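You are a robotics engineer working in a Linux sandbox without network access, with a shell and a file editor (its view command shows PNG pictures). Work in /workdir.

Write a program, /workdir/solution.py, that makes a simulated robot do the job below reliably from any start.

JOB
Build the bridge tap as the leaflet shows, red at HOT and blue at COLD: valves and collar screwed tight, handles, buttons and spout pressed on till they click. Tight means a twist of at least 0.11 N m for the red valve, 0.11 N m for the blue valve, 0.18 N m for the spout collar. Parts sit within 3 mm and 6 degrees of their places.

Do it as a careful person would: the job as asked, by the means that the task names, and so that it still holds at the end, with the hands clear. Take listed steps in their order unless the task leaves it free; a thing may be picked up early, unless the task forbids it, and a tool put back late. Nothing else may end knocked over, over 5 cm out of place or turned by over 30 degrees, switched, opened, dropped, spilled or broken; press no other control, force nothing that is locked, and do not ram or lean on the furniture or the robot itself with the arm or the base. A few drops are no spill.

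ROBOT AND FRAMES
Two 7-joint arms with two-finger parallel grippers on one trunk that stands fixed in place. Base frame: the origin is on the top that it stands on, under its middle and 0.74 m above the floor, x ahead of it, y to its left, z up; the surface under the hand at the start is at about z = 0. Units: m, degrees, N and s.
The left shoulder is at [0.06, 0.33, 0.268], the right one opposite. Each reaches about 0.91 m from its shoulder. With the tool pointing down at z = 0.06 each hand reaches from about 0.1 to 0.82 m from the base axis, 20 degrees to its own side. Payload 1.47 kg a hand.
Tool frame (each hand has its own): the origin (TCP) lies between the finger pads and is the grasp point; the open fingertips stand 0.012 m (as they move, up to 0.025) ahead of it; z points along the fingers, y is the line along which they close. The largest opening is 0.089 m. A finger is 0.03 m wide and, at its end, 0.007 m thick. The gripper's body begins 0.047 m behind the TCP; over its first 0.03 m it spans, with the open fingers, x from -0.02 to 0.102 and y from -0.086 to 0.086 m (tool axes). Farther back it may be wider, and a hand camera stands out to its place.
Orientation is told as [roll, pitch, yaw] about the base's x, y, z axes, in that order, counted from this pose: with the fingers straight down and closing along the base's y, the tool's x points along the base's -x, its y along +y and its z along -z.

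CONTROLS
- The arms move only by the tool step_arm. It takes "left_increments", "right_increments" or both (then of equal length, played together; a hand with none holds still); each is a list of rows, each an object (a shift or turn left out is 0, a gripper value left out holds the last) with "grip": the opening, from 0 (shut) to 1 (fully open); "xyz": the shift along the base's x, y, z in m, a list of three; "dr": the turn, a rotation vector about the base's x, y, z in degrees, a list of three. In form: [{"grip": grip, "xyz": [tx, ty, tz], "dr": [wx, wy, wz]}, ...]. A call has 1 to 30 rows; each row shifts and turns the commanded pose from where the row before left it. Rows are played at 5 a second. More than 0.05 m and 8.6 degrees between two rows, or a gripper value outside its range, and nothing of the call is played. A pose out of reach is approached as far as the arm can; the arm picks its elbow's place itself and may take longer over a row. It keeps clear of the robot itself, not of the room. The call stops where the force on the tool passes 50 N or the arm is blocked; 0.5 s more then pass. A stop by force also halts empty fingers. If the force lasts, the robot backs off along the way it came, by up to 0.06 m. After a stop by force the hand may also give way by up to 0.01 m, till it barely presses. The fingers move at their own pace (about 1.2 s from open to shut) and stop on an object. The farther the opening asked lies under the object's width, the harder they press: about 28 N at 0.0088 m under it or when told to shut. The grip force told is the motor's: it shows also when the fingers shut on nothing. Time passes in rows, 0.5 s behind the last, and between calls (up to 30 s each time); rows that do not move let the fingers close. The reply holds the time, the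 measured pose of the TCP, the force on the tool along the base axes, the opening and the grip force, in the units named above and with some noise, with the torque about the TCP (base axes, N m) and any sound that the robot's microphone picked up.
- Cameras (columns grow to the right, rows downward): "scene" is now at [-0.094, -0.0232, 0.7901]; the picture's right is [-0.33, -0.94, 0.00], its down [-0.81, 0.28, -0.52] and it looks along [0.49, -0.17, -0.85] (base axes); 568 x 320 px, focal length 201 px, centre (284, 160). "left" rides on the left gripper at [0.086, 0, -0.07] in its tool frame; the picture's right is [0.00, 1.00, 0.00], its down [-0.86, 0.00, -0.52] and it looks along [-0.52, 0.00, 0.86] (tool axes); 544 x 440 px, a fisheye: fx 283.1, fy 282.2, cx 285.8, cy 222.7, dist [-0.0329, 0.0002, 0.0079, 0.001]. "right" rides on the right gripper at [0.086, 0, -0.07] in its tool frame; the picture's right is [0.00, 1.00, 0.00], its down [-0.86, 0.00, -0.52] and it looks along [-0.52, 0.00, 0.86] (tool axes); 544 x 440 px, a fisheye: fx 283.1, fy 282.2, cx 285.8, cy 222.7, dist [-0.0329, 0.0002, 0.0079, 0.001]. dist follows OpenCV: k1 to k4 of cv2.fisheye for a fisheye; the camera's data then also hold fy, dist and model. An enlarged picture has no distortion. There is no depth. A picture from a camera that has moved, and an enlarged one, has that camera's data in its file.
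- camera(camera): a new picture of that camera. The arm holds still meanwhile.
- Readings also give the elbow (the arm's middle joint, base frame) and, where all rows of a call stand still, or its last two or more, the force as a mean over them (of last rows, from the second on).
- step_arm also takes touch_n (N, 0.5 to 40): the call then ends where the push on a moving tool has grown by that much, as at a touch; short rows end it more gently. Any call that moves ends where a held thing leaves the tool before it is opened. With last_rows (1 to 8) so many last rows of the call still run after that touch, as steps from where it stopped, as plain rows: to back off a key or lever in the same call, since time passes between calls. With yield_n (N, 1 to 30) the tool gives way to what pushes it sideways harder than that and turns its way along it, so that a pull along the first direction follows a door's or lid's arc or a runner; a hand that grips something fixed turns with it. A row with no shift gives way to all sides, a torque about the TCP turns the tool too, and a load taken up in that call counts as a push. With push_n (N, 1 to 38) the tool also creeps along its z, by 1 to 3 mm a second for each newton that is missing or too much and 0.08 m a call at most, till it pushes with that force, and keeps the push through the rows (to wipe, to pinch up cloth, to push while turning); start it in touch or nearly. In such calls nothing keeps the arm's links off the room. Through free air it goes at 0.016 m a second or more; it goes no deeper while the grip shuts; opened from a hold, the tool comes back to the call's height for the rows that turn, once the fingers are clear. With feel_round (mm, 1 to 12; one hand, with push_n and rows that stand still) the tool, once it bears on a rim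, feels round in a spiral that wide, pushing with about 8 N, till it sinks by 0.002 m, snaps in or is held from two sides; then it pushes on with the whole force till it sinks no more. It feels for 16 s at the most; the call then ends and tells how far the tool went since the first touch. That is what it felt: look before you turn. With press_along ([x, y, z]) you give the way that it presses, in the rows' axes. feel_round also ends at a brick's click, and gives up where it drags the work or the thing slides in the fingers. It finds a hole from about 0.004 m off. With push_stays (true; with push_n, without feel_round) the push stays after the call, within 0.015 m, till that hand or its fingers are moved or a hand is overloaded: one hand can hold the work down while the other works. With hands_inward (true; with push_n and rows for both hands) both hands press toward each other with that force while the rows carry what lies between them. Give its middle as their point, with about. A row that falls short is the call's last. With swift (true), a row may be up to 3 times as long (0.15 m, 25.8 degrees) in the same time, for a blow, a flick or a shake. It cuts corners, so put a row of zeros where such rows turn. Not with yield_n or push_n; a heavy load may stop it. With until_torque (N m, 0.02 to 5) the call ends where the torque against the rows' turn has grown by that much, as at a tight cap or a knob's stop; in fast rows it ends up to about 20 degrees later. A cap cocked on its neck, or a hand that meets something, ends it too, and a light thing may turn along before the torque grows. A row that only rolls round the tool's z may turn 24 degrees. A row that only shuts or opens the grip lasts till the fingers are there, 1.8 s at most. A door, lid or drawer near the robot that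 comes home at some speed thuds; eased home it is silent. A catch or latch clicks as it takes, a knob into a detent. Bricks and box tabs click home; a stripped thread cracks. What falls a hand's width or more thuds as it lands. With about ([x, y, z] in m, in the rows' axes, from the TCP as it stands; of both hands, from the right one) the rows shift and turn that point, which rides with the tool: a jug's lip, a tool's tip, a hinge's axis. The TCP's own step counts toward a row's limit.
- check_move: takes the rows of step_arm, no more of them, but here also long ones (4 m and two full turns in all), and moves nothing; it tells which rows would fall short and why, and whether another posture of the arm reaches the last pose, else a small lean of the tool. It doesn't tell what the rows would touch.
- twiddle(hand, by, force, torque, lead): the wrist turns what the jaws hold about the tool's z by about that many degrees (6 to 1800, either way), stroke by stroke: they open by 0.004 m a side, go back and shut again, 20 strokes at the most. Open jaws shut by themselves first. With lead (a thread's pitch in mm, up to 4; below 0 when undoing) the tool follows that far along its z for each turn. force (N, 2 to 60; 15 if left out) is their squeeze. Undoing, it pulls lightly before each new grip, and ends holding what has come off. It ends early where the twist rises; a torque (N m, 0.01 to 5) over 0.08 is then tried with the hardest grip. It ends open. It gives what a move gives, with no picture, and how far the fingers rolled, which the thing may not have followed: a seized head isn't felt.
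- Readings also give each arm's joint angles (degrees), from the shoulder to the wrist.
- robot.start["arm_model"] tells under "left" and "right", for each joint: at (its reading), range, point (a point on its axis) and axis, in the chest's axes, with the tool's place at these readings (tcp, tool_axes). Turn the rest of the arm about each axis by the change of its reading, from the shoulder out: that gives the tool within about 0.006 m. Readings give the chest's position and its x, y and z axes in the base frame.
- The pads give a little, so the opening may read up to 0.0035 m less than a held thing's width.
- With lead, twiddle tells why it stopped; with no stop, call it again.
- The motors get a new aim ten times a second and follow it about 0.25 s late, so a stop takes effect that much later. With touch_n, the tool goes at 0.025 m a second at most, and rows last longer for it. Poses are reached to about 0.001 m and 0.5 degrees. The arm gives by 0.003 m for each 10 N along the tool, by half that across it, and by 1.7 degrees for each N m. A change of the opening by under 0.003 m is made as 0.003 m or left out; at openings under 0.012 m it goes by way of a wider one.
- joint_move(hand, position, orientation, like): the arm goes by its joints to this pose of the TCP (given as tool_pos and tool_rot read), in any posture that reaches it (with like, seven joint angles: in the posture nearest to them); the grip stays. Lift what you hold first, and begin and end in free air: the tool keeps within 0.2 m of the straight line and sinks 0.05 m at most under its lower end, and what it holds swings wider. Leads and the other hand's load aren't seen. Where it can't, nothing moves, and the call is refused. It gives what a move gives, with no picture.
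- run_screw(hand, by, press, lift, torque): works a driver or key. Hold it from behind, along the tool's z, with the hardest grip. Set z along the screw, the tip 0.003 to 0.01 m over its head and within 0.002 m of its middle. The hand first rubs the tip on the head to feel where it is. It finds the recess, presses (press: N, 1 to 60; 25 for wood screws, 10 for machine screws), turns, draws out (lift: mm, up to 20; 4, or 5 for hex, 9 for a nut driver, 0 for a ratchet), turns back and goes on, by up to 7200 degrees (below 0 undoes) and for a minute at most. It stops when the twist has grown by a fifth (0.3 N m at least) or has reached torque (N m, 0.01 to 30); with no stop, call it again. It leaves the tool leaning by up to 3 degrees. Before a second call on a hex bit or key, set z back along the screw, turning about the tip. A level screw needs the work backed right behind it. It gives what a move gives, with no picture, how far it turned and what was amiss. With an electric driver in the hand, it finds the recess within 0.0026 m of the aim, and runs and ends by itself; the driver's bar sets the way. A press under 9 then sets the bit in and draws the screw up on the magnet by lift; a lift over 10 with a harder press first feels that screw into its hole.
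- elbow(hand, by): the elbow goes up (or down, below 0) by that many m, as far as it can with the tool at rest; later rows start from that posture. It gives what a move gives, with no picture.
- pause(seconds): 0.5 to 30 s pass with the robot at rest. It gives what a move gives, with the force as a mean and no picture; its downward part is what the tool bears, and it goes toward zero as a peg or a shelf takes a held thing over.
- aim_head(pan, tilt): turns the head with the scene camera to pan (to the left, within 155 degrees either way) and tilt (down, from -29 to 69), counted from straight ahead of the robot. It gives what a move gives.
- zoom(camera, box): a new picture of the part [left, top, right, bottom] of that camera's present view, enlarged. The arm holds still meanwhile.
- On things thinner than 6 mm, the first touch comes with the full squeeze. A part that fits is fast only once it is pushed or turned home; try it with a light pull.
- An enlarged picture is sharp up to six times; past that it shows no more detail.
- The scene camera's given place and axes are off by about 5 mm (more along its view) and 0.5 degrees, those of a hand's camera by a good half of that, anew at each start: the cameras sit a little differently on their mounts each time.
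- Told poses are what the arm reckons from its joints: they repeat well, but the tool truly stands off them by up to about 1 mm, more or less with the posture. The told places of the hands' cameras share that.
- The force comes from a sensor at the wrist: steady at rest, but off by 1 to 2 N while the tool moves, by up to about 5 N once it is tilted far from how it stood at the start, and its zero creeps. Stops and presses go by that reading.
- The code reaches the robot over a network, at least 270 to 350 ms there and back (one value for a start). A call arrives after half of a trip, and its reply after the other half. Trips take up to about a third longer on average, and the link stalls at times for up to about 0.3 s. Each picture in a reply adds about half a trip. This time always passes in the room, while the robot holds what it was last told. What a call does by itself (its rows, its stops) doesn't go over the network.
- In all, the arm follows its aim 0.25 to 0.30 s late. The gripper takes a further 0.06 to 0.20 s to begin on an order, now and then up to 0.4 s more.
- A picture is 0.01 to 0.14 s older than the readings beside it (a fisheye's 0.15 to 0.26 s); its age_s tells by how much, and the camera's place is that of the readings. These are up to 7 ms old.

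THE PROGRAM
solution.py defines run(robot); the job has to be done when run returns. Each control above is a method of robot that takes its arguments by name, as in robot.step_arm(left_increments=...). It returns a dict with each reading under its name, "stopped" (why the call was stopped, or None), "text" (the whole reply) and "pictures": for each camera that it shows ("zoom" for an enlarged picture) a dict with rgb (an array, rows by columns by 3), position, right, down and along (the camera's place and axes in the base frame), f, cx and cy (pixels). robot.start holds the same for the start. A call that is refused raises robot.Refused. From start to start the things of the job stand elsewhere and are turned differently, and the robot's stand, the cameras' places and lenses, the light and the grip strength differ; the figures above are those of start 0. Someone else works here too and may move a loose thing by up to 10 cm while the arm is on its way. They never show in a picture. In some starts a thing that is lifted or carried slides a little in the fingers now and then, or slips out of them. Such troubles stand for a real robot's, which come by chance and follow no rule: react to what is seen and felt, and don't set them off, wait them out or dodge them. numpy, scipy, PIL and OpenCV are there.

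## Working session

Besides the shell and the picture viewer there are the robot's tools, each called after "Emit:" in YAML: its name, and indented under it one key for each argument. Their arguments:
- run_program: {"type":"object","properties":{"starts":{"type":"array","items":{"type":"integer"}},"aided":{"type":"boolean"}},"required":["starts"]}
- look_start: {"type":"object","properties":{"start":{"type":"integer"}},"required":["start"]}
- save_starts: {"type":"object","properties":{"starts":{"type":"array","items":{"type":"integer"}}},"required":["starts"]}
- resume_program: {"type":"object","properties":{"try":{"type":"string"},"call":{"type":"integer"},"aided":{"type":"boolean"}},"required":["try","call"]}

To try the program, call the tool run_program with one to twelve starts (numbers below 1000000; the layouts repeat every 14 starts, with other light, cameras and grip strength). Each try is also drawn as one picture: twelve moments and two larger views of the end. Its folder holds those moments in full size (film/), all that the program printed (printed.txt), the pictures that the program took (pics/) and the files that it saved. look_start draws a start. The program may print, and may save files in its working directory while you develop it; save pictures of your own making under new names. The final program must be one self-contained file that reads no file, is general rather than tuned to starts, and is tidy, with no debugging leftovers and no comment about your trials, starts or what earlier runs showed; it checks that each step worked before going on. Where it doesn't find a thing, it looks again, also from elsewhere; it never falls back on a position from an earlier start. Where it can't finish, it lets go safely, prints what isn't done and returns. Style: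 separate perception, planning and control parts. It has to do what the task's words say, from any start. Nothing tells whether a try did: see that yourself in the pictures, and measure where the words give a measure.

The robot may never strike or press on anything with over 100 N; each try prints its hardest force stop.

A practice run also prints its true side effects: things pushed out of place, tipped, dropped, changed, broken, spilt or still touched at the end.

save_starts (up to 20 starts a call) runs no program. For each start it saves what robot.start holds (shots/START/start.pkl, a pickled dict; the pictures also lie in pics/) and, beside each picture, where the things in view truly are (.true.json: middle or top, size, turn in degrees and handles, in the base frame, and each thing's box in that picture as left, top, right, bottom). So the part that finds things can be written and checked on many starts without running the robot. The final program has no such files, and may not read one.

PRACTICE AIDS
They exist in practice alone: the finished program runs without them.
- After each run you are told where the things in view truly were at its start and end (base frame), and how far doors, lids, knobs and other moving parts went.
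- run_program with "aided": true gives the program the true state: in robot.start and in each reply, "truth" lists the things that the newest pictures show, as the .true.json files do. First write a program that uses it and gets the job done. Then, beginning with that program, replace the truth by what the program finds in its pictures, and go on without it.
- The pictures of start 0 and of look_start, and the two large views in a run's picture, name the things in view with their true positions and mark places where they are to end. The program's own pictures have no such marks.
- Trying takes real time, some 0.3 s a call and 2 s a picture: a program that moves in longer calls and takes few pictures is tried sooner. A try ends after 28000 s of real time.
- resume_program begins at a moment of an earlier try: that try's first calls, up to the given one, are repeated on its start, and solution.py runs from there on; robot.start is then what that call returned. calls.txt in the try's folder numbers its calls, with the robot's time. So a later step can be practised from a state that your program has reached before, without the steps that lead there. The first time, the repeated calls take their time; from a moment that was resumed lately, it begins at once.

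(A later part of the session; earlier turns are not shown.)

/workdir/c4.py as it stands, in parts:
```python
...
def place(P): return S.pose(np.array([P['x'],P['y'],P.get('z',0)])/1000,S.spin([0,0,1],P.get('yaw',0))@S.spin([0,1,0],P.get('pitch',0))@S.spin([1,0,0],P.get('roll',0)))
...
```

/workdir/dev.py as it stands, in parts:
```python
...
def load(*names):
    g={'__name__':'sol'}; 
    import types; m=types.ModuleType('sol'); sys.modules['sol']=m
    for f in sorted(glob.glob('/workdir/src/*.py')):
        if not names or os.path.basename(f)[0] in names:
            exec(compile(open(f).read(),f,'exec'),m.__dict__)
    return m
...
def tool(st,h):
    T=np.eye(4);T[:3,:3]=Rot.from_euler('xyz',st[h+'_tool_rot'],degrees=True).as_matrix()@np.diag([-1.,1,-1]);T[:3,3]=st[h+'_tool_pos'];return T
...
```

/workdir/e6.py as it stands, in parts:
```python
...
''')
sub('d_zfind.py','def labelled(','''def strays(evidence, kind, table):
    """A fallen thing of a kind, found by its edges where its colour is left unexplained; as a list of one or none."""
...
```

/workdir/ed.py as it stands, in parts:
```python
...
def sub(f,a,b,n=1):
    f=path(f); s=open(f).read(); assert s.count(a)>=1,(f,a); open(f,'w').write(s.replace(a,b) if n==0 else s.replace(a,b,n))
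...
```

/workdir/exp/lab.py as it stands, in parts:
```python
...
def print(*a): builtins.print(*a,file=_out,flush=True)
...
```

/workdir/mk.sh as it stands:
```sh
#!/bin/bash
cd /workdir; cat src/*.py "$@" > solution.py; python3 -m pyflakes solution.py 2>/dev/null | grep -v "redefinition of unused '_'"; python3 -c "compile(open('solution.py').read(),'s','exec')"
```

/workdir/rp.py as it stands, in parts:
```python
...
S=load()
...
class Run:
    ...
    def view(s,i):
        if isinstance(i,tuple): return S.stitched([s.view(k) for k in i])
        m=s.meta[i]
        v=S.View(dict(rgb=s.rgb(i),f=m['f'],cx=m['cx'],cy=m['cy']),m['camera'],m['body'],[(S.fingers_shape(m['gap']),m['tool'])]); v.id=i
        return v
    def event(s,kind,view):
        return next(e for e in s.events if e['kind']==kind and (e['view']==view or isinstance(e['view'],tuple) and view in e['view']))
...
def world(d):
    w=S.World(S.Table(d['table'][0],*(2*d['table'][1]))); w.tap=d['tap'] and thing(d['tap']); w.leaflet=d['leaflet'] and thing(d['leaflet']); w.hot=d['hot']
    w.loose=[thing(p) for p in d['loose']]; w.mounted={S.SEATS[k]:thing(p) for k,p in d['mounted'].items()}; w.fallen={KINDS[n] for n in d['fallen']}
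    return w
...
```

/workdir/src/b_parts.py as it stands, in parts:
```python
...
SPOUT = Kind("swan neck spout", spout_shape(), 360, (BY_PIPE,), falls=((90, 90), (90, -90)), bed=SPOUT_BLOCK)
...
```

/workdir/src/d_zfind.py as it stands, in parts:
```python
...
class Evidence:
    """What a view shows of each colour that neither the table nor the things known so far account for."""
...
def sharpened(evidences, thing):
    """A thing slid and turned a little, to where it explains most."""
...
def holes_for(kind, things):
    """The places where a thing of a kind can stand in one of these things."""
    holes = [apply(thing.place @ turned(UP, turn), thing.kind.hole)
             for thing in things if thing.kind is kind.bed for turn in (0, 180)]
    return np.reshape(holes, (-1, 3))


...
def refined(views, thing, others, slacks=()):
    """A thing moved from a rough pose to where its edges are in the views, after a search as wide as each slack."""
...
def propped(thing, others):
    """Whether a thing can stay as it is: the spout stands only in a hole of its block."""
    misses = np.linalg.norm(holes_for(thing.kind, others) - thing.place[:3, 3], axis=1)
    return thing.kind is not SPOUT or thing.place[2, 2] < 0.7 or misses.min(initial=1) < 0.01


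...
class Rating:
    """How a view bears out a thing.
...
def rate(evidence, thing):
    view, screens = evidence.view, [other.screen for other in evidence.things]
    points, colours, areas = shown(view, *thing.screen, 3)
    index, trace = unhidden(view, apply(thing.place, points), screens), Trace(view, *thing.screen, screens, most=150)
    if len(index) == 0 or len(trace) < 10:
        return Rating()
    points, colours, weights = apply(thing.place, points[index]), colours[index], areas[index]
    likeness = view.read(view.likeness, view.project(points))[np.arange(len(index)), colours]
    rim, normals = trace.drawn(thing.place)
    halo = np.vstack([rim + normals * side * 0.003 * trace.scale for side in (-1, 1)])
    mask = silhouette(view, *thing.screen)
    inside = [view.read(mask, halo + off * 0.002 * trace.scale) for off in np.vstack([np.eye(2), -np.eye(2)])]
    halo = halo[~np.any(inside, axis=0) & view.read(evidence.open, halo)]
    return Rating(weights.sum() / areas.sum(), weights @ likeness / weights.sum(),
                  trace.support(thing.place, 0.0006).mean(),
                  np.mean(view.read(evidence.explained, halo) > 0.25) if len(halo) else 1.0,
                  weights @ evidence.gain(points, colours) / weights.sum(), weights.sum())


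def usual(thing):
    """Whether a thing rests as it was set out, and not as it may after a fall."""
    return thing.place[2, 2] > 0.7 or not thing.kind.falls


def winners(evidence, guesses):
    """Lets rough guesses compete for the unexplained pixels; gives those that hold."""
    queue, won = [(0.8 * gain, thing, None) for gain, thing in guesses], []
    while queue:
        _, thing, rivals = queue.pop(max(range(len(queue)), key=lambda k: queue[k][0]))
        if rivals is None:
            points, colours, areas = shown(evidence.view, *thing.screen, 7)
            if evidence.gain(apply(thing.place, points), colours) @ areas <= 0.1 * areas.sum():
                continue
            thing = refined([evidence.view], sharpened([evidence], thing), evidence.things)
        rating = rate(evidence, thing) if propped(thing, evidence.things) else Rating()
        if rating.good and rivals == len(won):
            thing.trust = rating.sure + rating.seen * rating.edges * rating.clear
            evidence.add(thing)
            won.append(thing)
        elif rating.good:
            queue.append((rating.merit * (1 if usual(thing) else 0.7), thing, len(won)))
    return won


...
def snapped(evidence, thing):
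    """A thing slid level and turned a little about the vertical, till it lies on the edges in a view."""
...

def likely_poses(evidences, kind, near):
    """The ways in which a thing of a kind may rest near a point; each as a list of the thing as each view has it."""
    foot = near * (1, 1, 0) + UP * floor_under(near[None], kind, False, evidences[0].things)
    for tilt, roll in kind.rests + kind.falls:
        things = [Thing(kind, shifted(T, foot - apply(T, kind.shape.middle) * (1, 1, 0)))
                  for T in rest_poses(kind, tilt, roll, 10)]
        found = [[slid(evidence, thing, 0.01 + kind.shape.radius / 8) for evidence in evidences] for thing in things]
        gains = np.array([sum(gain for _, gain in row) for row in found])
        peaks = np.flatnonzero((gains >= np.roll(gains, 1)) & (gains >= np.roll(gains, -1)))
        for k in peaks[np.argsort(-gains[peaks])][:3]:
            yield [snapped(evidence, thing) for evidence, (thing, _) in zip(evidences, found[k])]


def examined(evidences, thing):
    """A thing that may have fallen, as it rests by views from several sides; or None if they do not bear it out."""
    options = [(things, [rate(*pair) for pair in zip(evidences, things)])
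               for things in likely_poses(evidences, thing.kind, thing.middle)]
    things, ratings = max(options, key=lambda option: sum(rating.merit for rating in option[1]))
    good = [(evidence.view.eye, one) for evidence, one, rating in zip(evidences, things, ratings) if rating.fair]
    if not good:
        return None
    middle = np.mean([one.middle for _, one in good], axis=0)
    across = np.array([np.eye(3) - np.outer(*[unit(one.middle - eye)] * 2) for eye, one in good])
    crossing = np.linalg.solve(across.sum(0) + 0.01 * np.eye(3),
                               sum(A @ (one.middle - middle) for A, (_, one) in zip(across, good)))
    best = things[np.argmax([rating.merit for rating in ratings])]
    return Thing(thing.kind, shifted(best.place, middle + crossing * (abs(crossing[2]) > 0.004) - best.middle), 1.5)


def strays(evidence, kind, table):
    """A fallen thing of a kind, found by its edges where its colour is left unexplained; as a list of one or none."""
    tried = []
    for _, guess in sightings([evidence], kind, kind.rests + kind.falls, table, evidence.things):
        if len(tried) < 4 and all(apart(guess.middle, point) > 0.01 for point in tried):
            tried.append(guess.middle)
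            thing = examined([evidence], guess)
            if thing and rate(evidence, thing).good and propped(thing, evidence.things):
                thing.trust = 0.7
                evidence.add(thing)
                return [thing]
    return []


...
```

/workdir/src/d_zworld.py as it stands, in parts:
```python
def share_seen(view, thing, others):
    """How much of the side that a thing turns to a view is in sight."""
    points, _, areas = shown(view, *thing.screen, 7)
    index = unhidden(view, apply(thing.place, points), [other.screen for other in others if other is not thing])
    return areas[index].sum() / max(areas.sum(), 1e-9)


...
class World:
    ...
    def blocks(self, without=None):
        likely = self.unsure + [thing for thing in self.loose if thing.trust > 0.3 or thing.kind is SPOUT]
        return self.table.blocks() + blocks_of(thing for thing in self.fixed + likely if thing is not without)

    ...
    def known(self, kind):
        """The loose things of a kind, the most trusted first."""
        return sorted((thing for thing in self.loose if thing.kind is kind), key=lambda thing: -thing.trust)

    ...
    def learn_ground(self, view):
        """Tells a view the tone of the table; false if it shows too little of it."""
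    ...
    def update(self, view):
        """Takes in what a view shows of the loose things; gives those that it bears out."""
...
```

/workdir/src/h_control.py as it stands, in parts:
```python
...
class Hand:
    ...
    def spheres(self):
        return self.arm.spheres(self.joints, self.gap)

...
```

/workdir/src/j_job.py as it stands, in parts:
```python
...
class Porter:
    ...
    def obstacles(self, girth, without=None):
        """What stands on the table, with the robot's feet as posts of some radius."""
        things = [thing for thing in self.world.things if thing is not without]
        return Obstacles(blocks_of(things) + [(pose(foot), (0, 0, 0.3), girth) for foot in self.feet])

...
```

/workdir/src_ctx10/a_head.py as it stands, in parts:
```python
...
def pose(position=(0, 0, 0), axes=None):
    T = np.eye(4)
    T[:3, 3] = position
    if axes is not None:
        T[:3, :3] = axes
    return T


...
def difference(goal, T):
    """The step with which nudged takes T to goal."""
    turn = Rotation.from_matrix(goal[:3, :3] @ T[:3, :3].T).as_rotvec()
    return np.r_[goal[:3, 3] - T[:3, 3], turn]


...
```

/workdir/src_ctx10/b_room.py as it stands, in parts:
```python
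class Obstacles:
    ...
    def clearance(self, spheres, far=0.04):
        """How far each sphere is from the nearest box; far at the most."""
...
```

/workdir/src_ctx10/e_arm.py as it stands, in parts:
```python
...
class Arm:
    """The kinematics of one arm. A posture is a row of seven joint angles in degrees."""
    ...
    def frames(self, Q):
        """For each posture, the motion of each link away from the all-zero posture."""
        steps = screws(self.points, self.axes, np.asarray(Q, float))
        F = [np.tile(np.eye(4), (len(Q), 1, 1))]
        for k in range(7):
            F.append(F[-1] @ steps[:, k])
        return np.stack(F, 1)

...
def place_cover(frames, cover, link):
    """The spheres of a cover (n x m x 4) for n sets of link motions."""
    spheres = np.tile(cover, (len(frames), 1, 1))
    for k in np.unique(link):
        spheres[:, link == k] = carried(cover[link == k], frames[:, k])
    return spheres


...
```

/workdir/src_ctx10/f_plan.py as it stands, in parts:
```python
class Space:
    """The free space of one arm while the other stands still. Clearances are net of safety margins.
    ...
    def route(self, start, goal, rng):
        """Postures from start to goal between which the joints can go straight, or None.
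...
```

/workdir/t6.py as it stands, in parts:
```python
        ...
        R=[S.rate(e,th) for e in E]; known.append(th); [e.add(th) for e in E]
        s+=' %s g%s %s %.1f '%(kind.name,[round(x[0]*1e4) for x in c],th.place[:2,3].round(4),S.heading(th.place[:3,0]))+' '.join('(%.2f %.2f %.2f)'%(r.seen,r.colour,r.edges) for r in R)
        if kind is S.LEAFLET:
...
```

View /workdir/m.png

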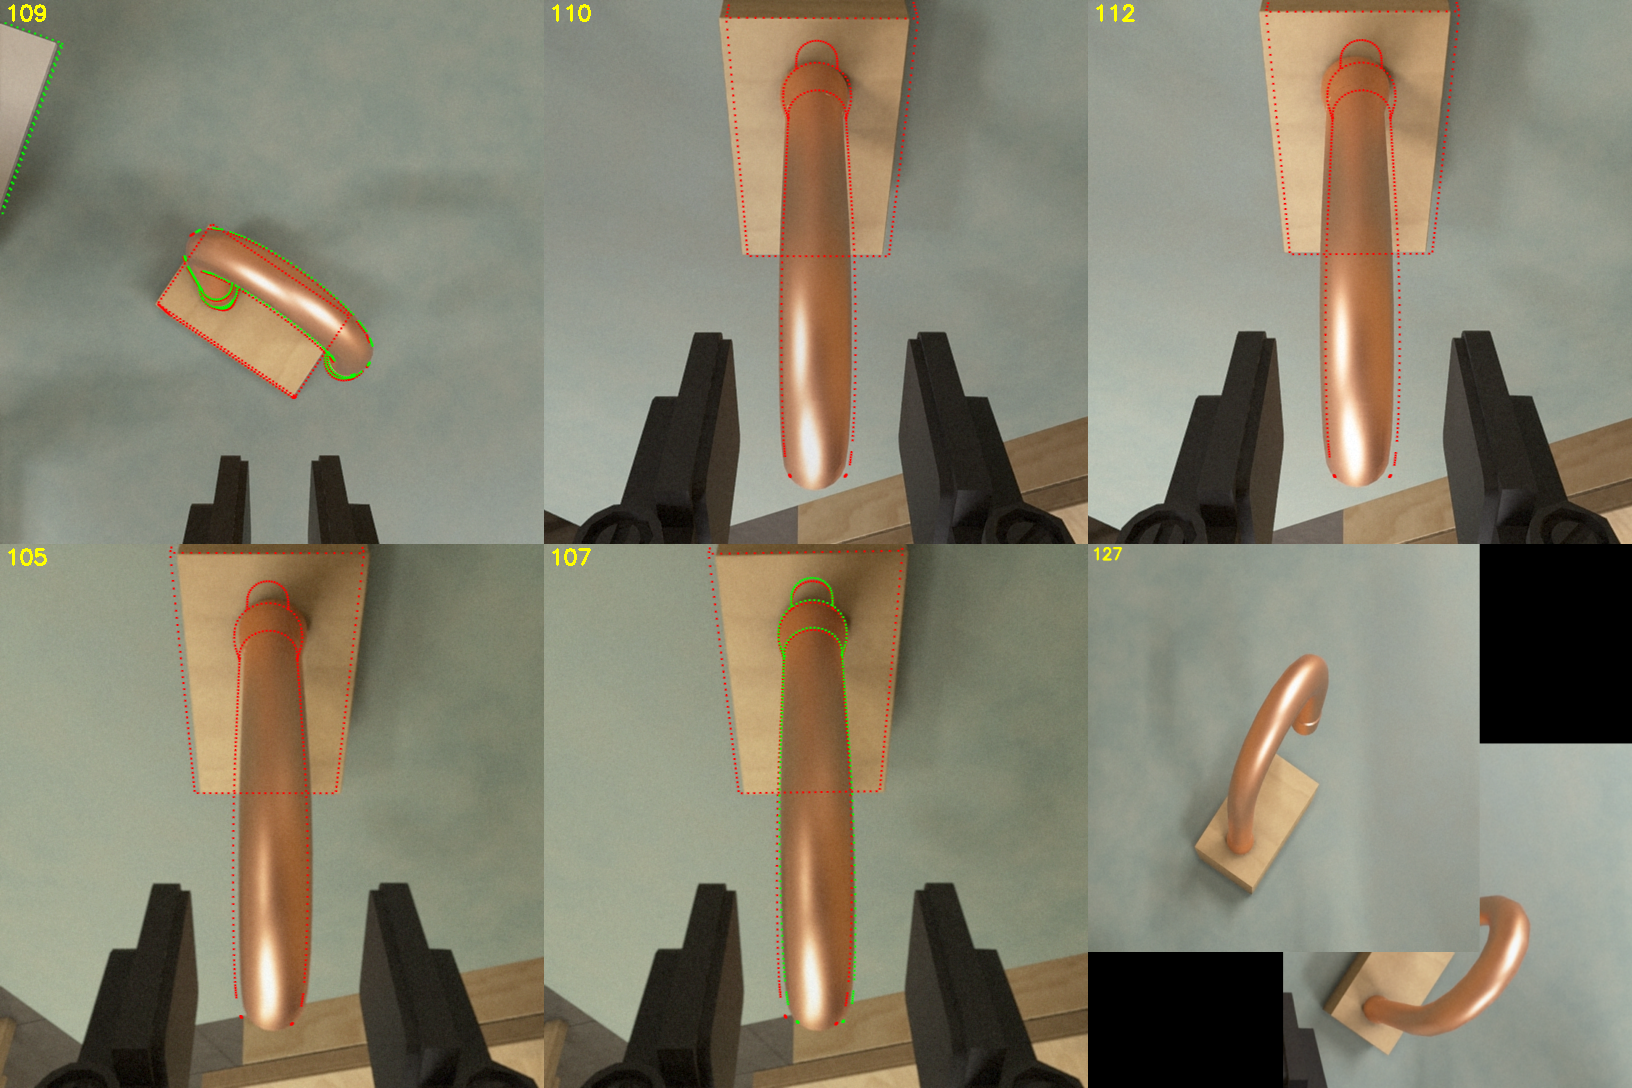

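```bash
cd /workdir && export OMP_NUM_THREADS=1 OPENBLAS_NUM_THREADS=1 && cat > t44.py <<'E'
from rp import *
for a in sys.argv[1:]:
    if not a.isdigit(): r=Run(a); continue
    e=r.event('update',int(a)); v=r.view(e['view']); w=world(e['world']); w.learn_ground(v)
    ev=S.Evidence(v,w.table,w.fixed)
    for t in w.loose:
        s=S.share_seen(v,t,w.things)
        if s>0: print(a,t.kind.name,'%.2f'%s,'trust %.2f'%t.trust,{k:round(float(x),2) for k,x in vars(S.rate(ev,t)).items()})
    print([(t.kind.name,round(t.trust,2)) for t in w.update(v)])
E
python3 t44.py 031_start37 110 112 031_start31 105 107; grep -h -B3 "again" runs/031_start{30,40,48,52}/out.txt | grep "view.*spout"; cat src/b_parts.py | sed -n 95,200p
```

```text
110 swan neck spout 0.99 trust 1.56 {'seen': 1.0, 'colour': 0.85, 'edges': 0.54, 'clear': 0.19, 'news': 0.81, 'area': 0.0}
110 spout block 0.66 trust 0.54 {'seen': 0.9, 'colour': 0.76, 'edges': 0.17, 'clear': 0.84, 'news': 0.69, 'area': 0.01}
[]
112 swan neck spout 0.99 trust 1.61 {'seen': 1.0, 'colour': 0.83, 'edges': 0.18, 'clear': 0.2, 'news': 0.8, 'area': 0.0}
112 spout block 0.68 trust 0.54 {'seen': 0.9, 'colour': 0.74, 'edges': 0.18, 'clear': 0.85, 'news': 0.67, 'area': 0.01}
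[]
105 swan neck spout 0.99 trust 1.53 {'seen': 1.0, 'colour': 0.94, 'edges': 0.28, 'clear': 0.2, 'news': 0.83, 'area': 0.0}
105 spout block 0.66 trust 1.60 {'seen': 0.88, 'colour': 0.75, 'edges': 0.15, 'clear': 0.73, 'news': 0.67, 'area': 0.01}
[]
107 swan neck spout 0.99 trust 1.52 {'seen': 1.0, 'colour': 0.95, 'edges': 0.58, 'clear': 0.15, 'news': 0.84, 'area': 0.0}
107 spout block 0.66 trust 1.60 {'seen': 0.88, 'colour': 0.76, 'edges': 0.12, 'clear': 0.76, 'news': 0.69, 'area': 0.01}
[('swan neck spout', np.float64(1.62))]
1108.1  view 89 0.6s spout collar 1.71, nylon bush 1.80 | missing 
1198.6  view 95 0.4s spout collar 1.86 | missing 
1235.6  view 96 0.4s spout collar 1.89 | missing 
1409.2  view 103 0.4s spout 1.53 | missing 
1419.7  view 104 0.5s spout 1.57 | missing 
1318.3  view 99 0.4s spout collar 1.86 | missing 
1334.0  view 100 0.5s spout collar 1.73 | missing 
1468.8  view 107 0.5s spout 1.57 | missing 
1479.2  view 108 0.5s spout 1.41 | missing 
 508.8  view 38 0.9s valve shroud 1.87, spout collar 1.77, nylon bush 0.47 | missing 
 567.0  view 44 0.8s valve shroud 1.87, spout collar 1.76 | missing 
 998.4  view 84 0.4s spout collar 1.78 | missing 
1019.8  view 85 0.4s spout collar 1.78 | missing 
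1148.3  view 92 0.4s spout 1.56 | missing 
1165.8  view 93 0.6s spout 1.69 | missing 
 891.3  view 75 0.7s spout collar 1.73, nylon bush 1.74 | missing 
 944.7  view 81 0.4s spout collar 1.85 | missing 
 956.9  view 82 0.3s spout collar 1.85 | missing 
1091.7  view 89 0.4s spout 1.63 | missing 
1105.5  view 90 0.5s spout 1.52 | missing 
    corners = np.array([(x, 0, z) for x, z in corners], float)
    return np.vstack([np.linspace(a, b, round(np.linalg.norm(b - a)), endpoint=False)
                      for a, b in zip(corners, corners[1:])] + [corners[-1]]) * MM


@dataclass(frozen=True, eq=False)
class Hold:
    """Where the fingers may take a part.

    The pads close on a line and must cover so many of its points; their opening is then between
    least and width. They close along the y of one of the frames, or square to the part's axis if there are none.
    A firm hold lets the part be pressed home in the fingers.
    """
    least: float
    width: float
    line: np.ndarray
    cover: int
    frames: tuple = ()
    firm: bool = True

    def fits(self, gap):
        """Whether fingers that have shut to this opening hold the part as they should."""
        return self.least - 0.004 < gap < self.width + 0.0025


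def about_axis(*turns):
    return tuple(spin(UP, turn) for turn in turns)


@dataclass(eq=False)
class Kind:
    """A sort of thing.

    period is the turn about its axis after which it looks the same (0 if it is round), rests are
    the pairs of tilt (about y) and roll (about its axis) in which it is set out, and falls those
    in which it may lie after a fall. bed is the block that it may stand in; a block's hole is
    where the foot of such a part is.
    """
    name: str
    shape: Shape
    period: float
    holds: tuple = ()
    rests: tuple = ((0, 0),)
    falls: tuple = ()
    count: int = 1
    bed: object = None
    hole: tuple = None

    @property
    def height(self):
        return self.shape.cloud[:, 2].max()

    @property
    def standoff(self):
        """How far the hand withdraws from a grasp before it is clear of the thing."""
        return float(np.clip(self.height, 0.05, 0.11))


@dataclass(eq=False)
class Thing:
    """A thing at a pose; trust tells how well it was seen there, and is above 1 if beyond doubt."""
    kind: Kind
    place: np.ndarray
    trust: float = 0.0

    @property
    def screen(self):
        return self.kind.shape, self.place

    @property
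    def middle(self):
        return apply(self.place, self.kind.shape.middle)


@dataclass(eq=False)
class Seat:
    """Where a part goes on the tap: side is 1 at HOT, -1 at COLD and 0 between them.

    The heights are those of the part's foot when it is just clear of its seat, when the fingers take
    it no lower, when it rests loosely and when it is home. A screwed part has a pitch and the twist
    that makes it tight.
    """
    kind: Kind
    side: int
    mouth: float
    carried: float
    rest: float
    home: float
    clicks: bool = False
    pitch: float = 0.0
    tight: float = 0.0

    @property
    def name(self):
        return self.kind.name + ("", " at HOT", " at COLD")[self.side]


MAST = mast_shape()
TAP = Kind("tap", tap_shape(), 180)
LEAFLET = Kind("leaflet", leaflet_shape(), 360)
VALVE_BLOCK = Kind("valve block", Shape([Prism(rectangle(-55, 55, -25, 25), 0, 20)], 0.003), 180,
                   hole=(0.028, 0, 0.008))
SPOUT_BLOCK = Kind("spout block", Shape([Prism(rectangle(-60, 60, -35, 35), 0, 40)], 0.003), 180,
                   hole=(0.031, 0, 0.01))
BY_HEXAGON = Hold(0.024, 0.0278, stretch((0, 20.5), (0, 29.5)), 6, about_axis(*range(0, 360, 15)))
BY_THREAD = Hold(0.0178, 0.0178, stretch((0, 2), (0, 19)), 6)
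```

```bash
cd /workdir && export OMP_NUM_THREADS=1 OPENBLAS_NUM_THREADS=1 && cat > t45.py <<'E'
from rp import *
np.set_printoptions(precision=1,suppress=True)
for a in sys.argv[1:]:
    if not a.isdigit(): r=Run(a); continue
    e=r.event('update',int(a)); v=r.view(e['view']); w=world(e['world']); w.learn_ground(v)
    ev=S.Evidence(v,w.table,w.fixed+w.known(S.SPOUT_BLOCK)); t=w.known(S.SPOUT)[0]
    sh=S.sharpened([ev],t)
    for n,x in (('as is',t),('sharp',sh),('ref sharp',S.refined([v],sh,ev.things)),('ref',S.refined([v],t,ev.things)),('ref4',S.refined([v],t,ev.things,(0.004,))),('snap',S.snapped(ev,t))):
        R=S.rate(ev,x); print(a,n,S.difference(x.place,t.place)*np.repeat((1000,57.3),3),S.propped(x,ev.things),'%.2f %.2f %.2f'%(R.colour,R.edges,R.clear), np.linalg.norm(S.holes_for(S.SPOUT,ev.things)-x.place[:3,3],axis=1)*1000)
E
python3 t45.py 031_start37 110 112 031_start31 105 107
```

```text
110 as is [0. 0. 0. 0. 0. 0.] True 0.85 0.61 0.78 [ 1.8 61. ]
110 sharp [-13.6 -16.3   0.    0.    0.    2.5] False 0.86 0.37 0.71 [22.4 40. ]
110 ref sharp [-13.9 -15.6   0.    0.2   0.2   2.2] False 0.87 0.37 0.74 [22.2 40.5]
110 ref [-0.8  1.2  0.1  0.8 -0.3  0.2] True 0.89 0.81 0.77 [ 2.8 61.7]
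110 ref4 [-0.8  1.3  0.1  0.8 -0.3  0.1] True 0.89 0.82 0.77 [ 2.9 61.7]
110 snap [-1.   0.7  0.  -0.  -0.   0.6] True 0.89 0.82 0.78 [ 2.9 61.1]
112 as is [0. 0. 0. 0. 0. 0.] True 0.83 0.18 0.78 [ 2.7 59.3]
112 sharp [-12.7 -14.1   0.   -0.    0.    1.3] False 0.88 0.33 0.76 [21.6 40.7]
112 ref sharp [-13.9 -12.5  -0.    0.4   0.6   1.7] False 0.87 0.37 0.77 [21.4 41.4]
112 ref [-0.3  4.1  0.1  1.1 -0.3  0.2] True 0.89 0.82 0.78 [ 2.8 62.6]
112 ref4 [-0.5  3.9  0.1  0.7 -0.1  0.3] True 0.89 0.82 0.79 [ 2.8 62.3]
112 snap [-0.4  3.3  0.  -0.   0.   0.8] True 0.88 0.81 0.79 [ 2.3 61.8]
105 as is [0. 0. 0. 0. 0. 0.] True 0.95 0.31 0.83 [ 3.2 58.9]
105 sharp [  6.3 -10.7   0.    0.   -0.    1.3] False 0.94 0.38 0.77 [15.7 46.6]
105 ref sharp [  5.6 -10.5  -0.   -0.    0.    0.9] False 0.95 0.45 0.77 [15.1 47.1]
105 ref [ 0.7  2.9  0.1  1.1  0.4 -0.2] True 0.97 0.79 0.79 [ 2.6 61.3]
105 ref4 [ 0.8  2.6  0.1  0.7  0.2 -0.3] True 0.97 0.78 0.81 [ 2.6 61. ]
105 snap [ 1.3  1.3  0.  -0.  -0.  -0.6] True 0.96 0.78 0.81 [ 3.4 59.6]
107 as is [0. 0. 0. 0. 0. 0.] True 0.96 0.65 0.80 [ 4.4 58.4]
107 sharp [ 0.9 -2.4  0.   0.   0.   2.6] True 0.95 0.67 0.80 [ 6.7 55.9]
107 ref sharp [ 0.5 -1.2  0.   0.2  0.3  1.6] True 0.96 0.71 0.81 [ 5.6 57.1]
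107 ref [-0.9  1.4  0.1  0.5  0.8  0.4] True 0.94 0.78 0.79 [ 3.  60.1]
107 ref4 [-0.8  1.6  0.1  0.6  0.4  1. ] True 0.96 0.78 0.80 [ 3.1 60.3]
107 snap [-0.4  1.5  0.  -0.   0.   1.2] True 0.96 0.77 0.82 [ 3.5 59.9]
```

```bash
cd /workdir && export OMP_NUM_THREADS=1 OPENBLAS_NUM_THREADS=1 && python3 - <<'E'
from ed import *
sub('d_zfind.py','''            thing = refined([evidence.view], sharpened([evidence], thing), evidence.things)
        rating = rate(evidence, thing) if propped(thing, evidence.things) else Rating()
''','''            roughs = [sharpened([evidence], thing)] + ([thing] if thing.trust > 0 else [])
            thing = max((refined([evidence.view], rough, evidence.things) for rough in roughs),
                        key=lambda option: rate(evidence, option).merit)
        rating = rate(evidence, thing)
''')
sub('d_zfind.py','''    if len(index) == 0 or len(trace) < 10:
        return Rating()''','''    if len(index) == 0 or len(trace) < 10 or not propped(thing, evidence.things):
        return Rating()''')
sub('d_zfind.py',''' and rate(evidence, thing).good and propped(thing, evidence.things):''',''' and rate(evidence, thing).good:''')
sub('d_zfind.py','''def likely_poses(evidences, kind, near):
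    """The ways in which a thing of a kind may rest near a point; each as a list of the thing as each view has it."""
''','''def likely_poses(evidences, guess):
    """The ways in which a thing may rest near where it is thought to; each as a list of how each view has it."""
    kind, near = guess.kind, guess.middle
    if kind is SPOUT and usual(guess):
        yield [refined([evidence.view], guess, evidence.things, (0.004,)) for evidence in evidences]
''')
sub('d_zfind.py','likely_poses(evidences, thing.kind, thing.middle)','likely_poses(evidences, thing)')
E
grep -n "rate(" src/*.py | grep -v "enumerate\|calibrate"; cat src/e_arm.py | sed -n 1,140p; cat src/g_look.py
```

```text
src/d_zfind.py:206:def rate(evidence, thing):
src/d_zfind.py:241:                        key=lambda option: rate(evidence, option).merit)
src/d_zfind.py:242:        rating = rate(evidence, thing)
src/d_zfind.py:292:    options = [(things, [rate(*pair) for pair in zip(evidences, things)])
src/d_zfind.py:313:            if thing and rate(evidence, thing).good:
src/d_zworld.py:112:            ratings = [rate(evidence, thing) for evidence in evidences]
src/d_zworld.py:139:            elif seen < 0.3 or not 0 < rate(evidence, thing).colour < 0.3:
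src/d_zworld.py:155:        faint = [old for old in guesses if old.trust > 0.6 and rate(evidence, old).news > 0.25]
src/d_zworld.py:171:            new = Thing(new.kind, new.place, thing.trust) if rate(evidences[0], new).fair else None
# ======================================================================
# PLANNING
# ======================================================================

MOST_LEAN_BACK = 68
# Postures with the arm in an upright plane and the tool pointing down, high over the table.
# The last one is tucked in so far that the arm can swing past the mast.
POISED = np.array([(0, -38, 0, 122, 0, 94, 0), (0, -15, 0, 105, 0, 88, 0), (0, -52, 0, 110, 0, 112, 0)], float)


def screws(points, axes, degrees):
    """The motions (n x 7 x 4 x 4) that turn by these angles about the joints' axes."""
    R = Rotation.from_rotvec((axes * np.radians(degrees)[..., None]).reshape(-1, 3)).as_matrix()
    T = np.tile(np.eye(4), degrees.shape + (1, 1))
    T[..., :3, :3] = R.reshape(degrees.shape + (3, 3))
    T[..., :3, 3] = points - (T[..., :3, :3] @ points[..., None])[..., 0]
    return T


class Arm:
    """The kinematics of one arm. A posture is a row of seven joint angles in degrees."""

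    def __init__(self, model, chest):
        self.points = apply(chest, model["point"])
        self.axes = unit(np.array(model["axis"]) @ chest[:3, :3].T)
        self.home = chest @ pose(model["tcp"], axes_from(model["tool_axes"][2], model["tool_axes"][0]))
        back = self.frames(-np.array([model["at"]]))[0]
        self.points = np.array([apply(T, p) for T, p in zip(back, self.points)])
        self.axes = np.array([T[:3, :3] @ a for T, a in zip(back, self.axes)])
        self.home = back[7] @ self.home
        self.low, self.high = np.array(model["range"]).T
        self.low[1] = max(self.low[1], -MOST_LEAN_BACK)
        self.shoulder = self.points[0]
        self.sense, self.roll = np.sign(self.axes[0, 2]), np.sign(self.axes[6] @ self.home[:3, 2])
        mirror = (1, -np.sign(self.shoulder[1]), 1)
        links = [(link, beads(np.multiply(a, mirror), np.multiply(b, mirror), r)) for link, a, b, r in LINK_COVER]
        self.link = np.concatenate([np.full(len(spheres), link) for link, spheres in links])
        self.cover = np.vstack([spheres for _, spheres in links]) + np.r_[self.shoulder, 0]

    def frames(self, Q):
        """For each posture, the motion of each link away from the all-zero posture."""
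        steps = screws(self.points, self.axes, np.asarray(Q, float))
        F = [np.tile(np.eye(4), (len(Q), 1, 1))]
        for k in range(7):
            F.append(F[-1] @ steps[:, k])
        return np.stack(F, 1)

    def tool(self, Q):
        return self.frames(Q)[:, 7] @ self.home

    def slack(self, Q):
        """How far the joint nearest to one of its limits is from it."""
        return np.minimum(Q - self.low, self.high - Q).min(-1)

    def strain(self, Q):
        """A measure of how awkward postures are: near a limit or a dead point, or far from elbow-up."""
        ease = np.linalg.svd(self.jacobian(Q)[1], compute_uv=False)[:, -1]
        return (np.maximum(1 - self.slack(Q) / 30, 0) ** 2 * 2 + np.maximum(1 - ease / 0.08, 0) ** 2 * 4
                + (Q[:, 2] / 80) ** 2 + (Q[:, 4] / 240) ** 2)

    def spheres(self, posture, gap):
        """The cover of the whole arm and its gripper."""
        F, hand = self.frames([posture]), hand_cover(gap)
        hand = hand[(hand[:, 3] > 0.009) | (np.arange(len(hand)) % 4 == 0)]
        return np.vstack([place_cover(F, self.cover, self.link)[0],
                          np.c_[apply(F[0, 7] @ self.home, hand[:, :3]), hand[:, 3]]])

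    def jacobian(self, Q):
        F = self.frames(Q)
        T = F[:, 7] @ self.home
        axes = (F[:, :7, :3, :3] @ self.axes[..., None])[..., 0]
        points = (F[:, :7, :3, :3] @ self.points[..., None])[..., 0] + F[:, :7, :3, 3]
        return T, np.concatenate([np.cross(axes, T[:, None, :3, 3] - points), 0.3 * axes], 2).transpose(0, 2, 1)

    def solve(self, goals, Q, rounds=30, ease=0.0):
        """Postures near Q that put the tool at the goals, and which of them do.

        With ease, the spare freedom is used to draw the joints away from their limits.
        """
        Q = np.array(Q, float)
        goals = np.broadcast_to(goals, (len(Q), 4, 4))
        for step in range(rounds + 1):
            T, J = self.jacobian(Q)
            turn = Rotation.from_matrix(goals[:, :3, :3] @ T[:, :3, :3].transpose(0, 2, 1)).as_rotvec()
            error = np.c_[goals[:, :3, 3] - T[:, :3, 3], 0.3 * turn]
            size = np.linalg.norm(error, axis=1)
            if step == rounds or (not ease and size.max(initial=0) < 1e-4):
                return Q, size < 5e-4
            push = np.clip(self.low + 25 - Q, 0, 30) - np.clip(Q - self.high + 25, 0, 30)
            push = np.radians(push) * (ease if step < rounds - 6 else 0)
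            damping = (1e-5 + 0.05 * size ** 2)[:, None, None] * np.eye(6)
            rest = error[..., None] - J @ push[..., None]
            Jt = J.transpose(0, 2, 1)
            move = np.degrees(push + (Jt @ np.linalg.solve(J @ Jt + damping, rest))[..., 0])
            Q += move / np.maximum(1, np.abs(move).max(1, keepdims=True) / 25)
            if ease:
                Q[:, ::2] = wrap(Q[:, ::2])
                Q[:, 1::2] = np.clip(Q[:, 1::2], self.low[1::2], self.high[1::2])

    def poised(self, bearings):
        """The poised postures, turned to each of these compass angles: 3 x n x 7."""
        return POISED[:, None] + np.outer(wrap(self.sense * np.asarray(bearings)), np.eye(7)[0])

    def bearing(self, posture):
        """The compass angle of the wrist from the shoulder."""
        return heading(apply(self.frames([posture])[0, 5], self.points[5]) - self.shoulder)

    def seeds(self, goal):
        """Elbow-up postures that face the goal, to start the search from."""
        towards = heading(goal[:3, 3] - 0.2 * goal[:3, 2] - self.shoulder)
        near = apart(goal[:3, 3], self.shoulder) < 0.42
        wrists = ((0, 60), (90, 60), (-90, 60), (170, -50), (-170, -50), (0, -30))
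        Q = np.array([[self.sense * (towards + swing), -35 if near else 10, -self.sense * swing,
                       150 if near else 110, roll, bend, 0]
                      for swing in (0, -50, 50) for roll, bend in wrists], float)
        T = self.tool(Q)
        twist = np.arctan2(T[:, :3, 1] @ goal[:3, 0], T[:, :3, 0] @ goal[:3, 0])
        Q[:, 6] = np.degrees(twist) * self.roll
        Q[:, ::2] = wrap(Q[:, ::2])
        return Q


# Capsules that cover the right arm in its all-zero posture: link, both ends and radius,
# in mm from the shoulder. The left arm is its mirror image.
LINK_COVER = (
    (0, (0, 0, -250), (0, 0, -110), 52), (0, (0, 0, -275), (0, 0, -275), 66), (0, (-60, 0, -235), (-85, 0, -235), 30),
    (1, (0, 0, -100), (0, 0, -20), 51), (1, (0, -14, 0), (0, 30, 0), 53),
    (2, (0, 72, -5), (0, 72, 110), 51), (2, (0, 60, 110), (0, 0, 110), 50), (2, (0, 0, 110), (0, 0, 180), 47),
    (3, (0, 0, 180), (10, 10, 245), 46), (3, (10, 10, 245), (52, 25, 293), 47), (3, (52, 25, 293), (52, -40, 293), 49),
    (4, (52, -66, 293), (-22, -66, 372), 49), (4, (-22, -60, 372), (-22, -5, 378), 47),
    (4, (-25, 0, 378), (-25, 0, 480), 42),
    (5, (-25, -3, 480), (-25, -52, 565), 39), (5, (-25, -52, 565), (-25, -54, 640), 39),
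    (6, (-25, -15, 635), (-25, 15, 635), 42), (6, (-25, 0, 640), (-101, 0, 632), 43),
    (6, (-60, 0, 662), (-60, 0, 662), 43), (6, (-101, 0, 635), (-101, 0, 745), 41))


def beads(start, end, radius, spacing=0.7):
    """Spheres (x, y, z, radius in m) along a capsule that is given in mm."""
    count = 1 + int(np.ceil(np.linalg.norm(np.subtract(end, start)) / (radius * spacing)))
    return np.c_[np.linspace(start, end, count), np.full(count, radius)] * MM
LOOKING_GAP = 0.016
MOUNT = pose((0.086, 0, -0.07), axes_from((-0.5172, 0, 0.8559), (0, 1, 0)))


def in_sight(camera, spheres, obstacles, cells):
    """Which points just above the table a hand's camera would see from a pose."""
    eye, local = camera[:3, 3], apply(inverse(camera), cells)
    seen = (np.abs(local[:, :2]).max(1) < 0.85 * local[:, 2]) & ~blocked(eye, cells, spheres + (0, 0, 0, 0.008))
    share = np.array([0.02, 0.04, 0.06, 0.08, 0.1, 0.15, 0.21])[:, None, None] / eye[2]
    along = np.pad(cells[seen] * (1 - share) + eye * share, ((0, 0), (0, 0), (0, 1)), constant_values=0.006)
    seen[seen] = (obstacles.clearance(along, 0.001) > 0).all(0)
    return seen


def best_lookout(space, now, screens, eyes, cells, interest):
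    """The posture, with the camera at one of the eyes, that shows most of interest: its gain, itself, the cells seen."""
    best = (0.0, None, None)
    eyes = eyes[np.linalg.norm(eyes - space.arm.shoulder, axis=1) < 0.75]
    if len(eyes) == 0:
        return best
    cameras = np.array([pose(eye, axes_from(-UP, level(turn))) for eye in eyes for turn in range(0, 360, 45)])
    tools = cameras @ inverse(MOUNT)
    free = (space.hand_clearance(tools) > 0.01) & space.within_reach(tools)
    cameras, tools = cameras[free], tools[free]
    gains = np.array([interest @ in_sight(camera, np.vstack([gripper, space.other]), screens, cells)
                      for camera, gripper in zip(cameras, carried(space.hand[space.bulky[len(space.arm.link):]], tools))])
    for batch in np.array_split(np.argsort(-gains), 1 + len(gains) // 24):
        if len(batch) == 0 or gains[batch[0]] * 0.85 <= best[0]:
            break
        for camera, posture, cost in zip(cameras[batch], *space.postures(tools[batch, None], now)):
            if np.isfinite(cost):
                seen = in_sight(camera, np.vstack([space.arm.spheres(posture, space.gap), space.other]), screens, cells)
                best = max(best, (interest @ seen / (1 + 0.1 * cost), posture, seen), key=lambda found: found[0])
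    return best


def plan_berth(space, now, table, cells, weights):
    """A posture in which an arm waits, as little as can be in the way of work at these points of the table."""
    postures = space.arm.poised(np.arange(-165, 170, 5))[:2].reshape(-1, 7)
    turns = np.linspace(space.arm.poised([space.arm.bearing(now)])[0], postures * np.eye(7)[0] + POISED[0], 12)
    room = np.minimum(space.clearance(turns.reshape(-1, 7)).reshape(12, -1).min(0), space.clearance(postures) - 0.015)
    spheres = place_cover(space.arm.frames(postures), space.arm.cover, space.arm.link)[:, space.arm.link >= 3]
    nearness = [np.exp(-cdist(cells[:, :2], arm[:, :2]).min(1) / 0.12) @ weights / weights.sum() for arm in spheres]
    outside = np.maximum(-0.15 - table.inside(space.arm.tool(postures)[:, :3, 3]), 0)
    return postures[(nearness + 0.2 * outside + 0.0002 * np.abs(postures[:, 0]) + (room < 0.005)).argmin()]
```

```bash
cd /workdir && export OMP_NUM_THREADS=1 OPENBLAS_NUM_THREADS=1 && ./mk.sh && cat dev.py | head -40; cat > t46.py <<'E'
from rp import *
import time
np.set_printoptions(precision=0,suppress=True,linewidth=200)
r=Run(sys.argv[1]); t=float(sys.argv[2]); a=np.array(sys.argv[3].split(),float); b=np.array(sys.argv[4].split(),float)
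e=[e for e in r.events if 'world' in e and e['t']<=t][-1]; w=world(e['world'])
st=pickle.load(open('shots/%d/start.pkl'%(int(sys.argv[1].split('start')[1])%14),'rb'))
ch=S.pose(st['chest position'],np.transpose(st['chest axes'])); R=S.Arm(st['arm_model']['right'],ch); L=S.Arm(st['arm_model']['left'],ch)
other=L.spheres(np.array([85,-15,0,105,0,88,0.]),0.016)
sp=S.Space(R,other,w.blocks(),0.016)
print([(t.kind.name,np.round(t.middle,2).tolist()) for t in w.loose])
for q in np.linspace(a,b,14):
    s=S.place_cover(R.frames([q]),sp.cover,sp.link); c=(sp.obstacles.clearance(s)-sp.margin)[0]
    print(q,'%.1f'%(1000*sp.clearance(q[None])[0]),[round(1000*c[sp.link==k].min()) for k in range(1,8)], np.round(1000*R.tool([q])[0,:3,3]))
t0=time.time(); print(sp.route(a,b,np.random.default_rng(0)),time.time()-t0)
E
python3 t46.py 031_start37 1790 "9 -31 -4 142 -35 75 106" "-97 -22 7 135 36 71 -104"; python3 t46.py 031_start40 1531 "20 -40 -2 134 4 102 19" "-80 -15 0 105 0 88 0"
```

```text
import glob,pickle,numpy as np,cv2,sys,os
def load(*names):
    g={'__name__':'sol'}; 
    import types; m=types.ModuleType('sol'); sys.modules['sol']=m
    for f in sorted(glob.glob('/workdir/src/*.py')):
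        if not names or os.path.basename(f)[0] in names:
            exec(compile(open(f).read(),f,'exec'),m.__dict__)
    return m
def told(p):
    T=np.eye(4);R=np.column_stack([p['right'],p['down'],p['along']]);u,_,v=np.linalg.svd(R);T[:3,:3]=u@v;T[:3,3]=p['position'];return T
from scipy.spatial.transform import Rotation as Rot
def tool(st,h):
    T=np.eye(4);T[:3,:3]=Rot.from_euler('xyz',st[h+'_tool_rot'],degrees=True).as_matrix()@np.diag([-1.,1,-1]);T[:3,3]=st[h+'_tool_pos'];return T
def draw(S,view,items,screens=(),gamma=1,scale=1,col=(0,255,0),im=None):
    if im is None:
        im=(255*np.clip(view.rgb[...,::-1]/255.,0,1)**gamma).astype(np.uint8).copy()
        if scale!=1: im=cv2.resize(im,None,fx=scale,fy=scale,interpolation=cv2.INTER_CUBIC)
    for it in items:
        px=it if isinstance(it,np.ndarray) else S.Trace(view,it[0],it[1],screens,most=1500).pixels(it[1])
        for u in px: cv2.circle(im,tuple((((u+0.5)*scale-0.5)*16).astype(int)),8,col,-1,cv2.LINE_AA,4)
    return im
[('spout block', [0.37, -0.6, 0.02]), ('swan neck spout', [0.36, -0.62, 0.09]), ('valve block', [0.18, -0.02, 0.01])]
[  9. -31.  -4. 142. -35.  75. 106.] 30.0 [30, 30, 30, 30, 30, 30, 36] [ 376. -426.  274.]
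[  1. -30.  -3. 141. -30.  75.  90.] 30.0 [30, 30, 30, 30, 30, 30, 36] [ 362. -447.  266.]
[ -7. -30.  -2. 141. -24.  74.  74.] 30.0 [30, 30, 30, 30, 30, 30, 36] [ 348. -467.  259.]
[-15. -29.  -1. 140. -19.  74.  58.] 30.0 [30, 30, 30, 30, 30, 30, 36] [ 334. -485.  253.]
[-24. -28.  -1. 140. -13.  74.  41.] 30.0 [30, 30, 30, 30, 30, 30, 36] [ 322. -501.  249.]
[-32. -28.   0. 139.  -8.  73.  25.] 30.0 [30, 30, 30, 30, 30, 30, 36] [ 311. -518.  246.]
[-40. -27.   1. 139.  -2.  73.   9.] 30.0 [30, 30, 30, 30, 30, 30, 36] [ 300. -535.  245.]
[-48. -26.   2. 138.   3.  73.  -7.] 30.0 [30, 30, 30, 30, 30, 30, 36] [ 289. -553.  245.]
[-56. -25.   3. 138.   9.  73. -23.] 30.0 [30, 30, 30, 30, 30, 30, 36] [ 277. -572.  246.]
[-64. -25.   4. 137.  14.  72. -39.] 24.9 [30, 30, 30, 30, 30, 30, 36] [ 264. -594.  249.]
[-73. -24.   4. 137.  20.  72. -56.] 15.6 [30, 30, 30, 30, 30, 30, 36] [ 249. -616.  254.]
[-81. -23.   5. 136.  25.  72. -72.] 9.5 [30, 30, 30, 30, 30, 30, 36] [ 230. -640.  260.]
[-89. -23.   6. 136.  31.  71. -88.] 7.0 [30, 30, 30, 30, 30, 30, 36] [ 207. -665.  267.]
[ -97.  -22.    7.  135.   36.   71. -104.] 8.2 [30, 30, 30, 30, 30, 30, 36] [ 180. -690.  275.]
[[   9.  -31.   -4.  142.  -35.   75.  106.]
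 [ -97.  -22.    7.  135.   36.   71. -104.]] 0.08100223541259766
[('valve block', [0.2, 0.0, 0.01]), ('spout block', [0.38, -0.61, 0.02])]
[ 20. -40.  -2. 134.   4. 102.  19.] 30.0 [30, 30, 30, 30, 30, 30, 36] [ 248. -249.  322.]
[ 12. -38.  -2. 132.   4. 101.  18.] 30.0 [30, 30, 30, 30, 30, 30, 36] [ 272. -274.  329.]
[  5. -36.  -2. 130.   3. 100.  16.] 30.0 [30, 30, 30, 30, 30, 30, 36] [ 292. -303.  336.]
[ -3. -34.  -2. 127.   3.  99.  15.] 30.0 [30, 30, 30, 30, 30, 30, 36] [ 309. -336.  342.]
[-11. -32.  -1. 125.   3.  98.  13.] 30.0 [30, 30, 30, 30, 30, 30, 36] [ 320. -373.  348.]
[-18. -30.  -1. 123.   2.  97.  12.] 30.0 [30, 30, 30, 30, 30, 30, 36] [ 326. -414.  355.]
[-26. -28.  -1. 121.   2.  96.  10.] 30.0 [30, 30, 30, 30, 30, 30, 36] [ 326. -456.  361.]
[-34. -27.  -1. 118.   2.  94.   9.] 30.0 [30, 30, 30, 30, 30, 30, 36] [ 319. -500.  367.]
[-42. -25.  -1. 116.   2.  93.   7.] 30.0 [30, 30, 30, 30, 30, 30, 36] [ 304. -544.  372.]
[-49. -23.  -1. 114.   1.  92.   6.] 30.0 [30, 30, 30, 30, 30, 30, 36] [ 283. -587.  378.]
[-57. -21.  -0. 112.   1.  91.   4.] 30.0 [30, 30, 30, 30, 30, 30, 36] [ 255. -627.  383.]
[-65. -19.  -0. 109.   1.  90.   3.] 30.0 [30, 30, 30, 30, 30, 30, 36] [ 219. -665.  388.]
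[-72. -17.  -0. 107.   0.  89.   1.] 30.0 [30, 30, 30, 30, 30, 30, 36] [ 178. -698.  393.]
[-80. -15.   0. 105.   0.  88.   0.] 30.0 [30, 30, 30, 30, 30, 30, 36] [ 130. -726.  398.]
[[ 20. -40.  -2. 134.   4. 102.  19.]
 [-80. -15.   0. 105.   0.  88.   0.]] 0.07868432998657227
```

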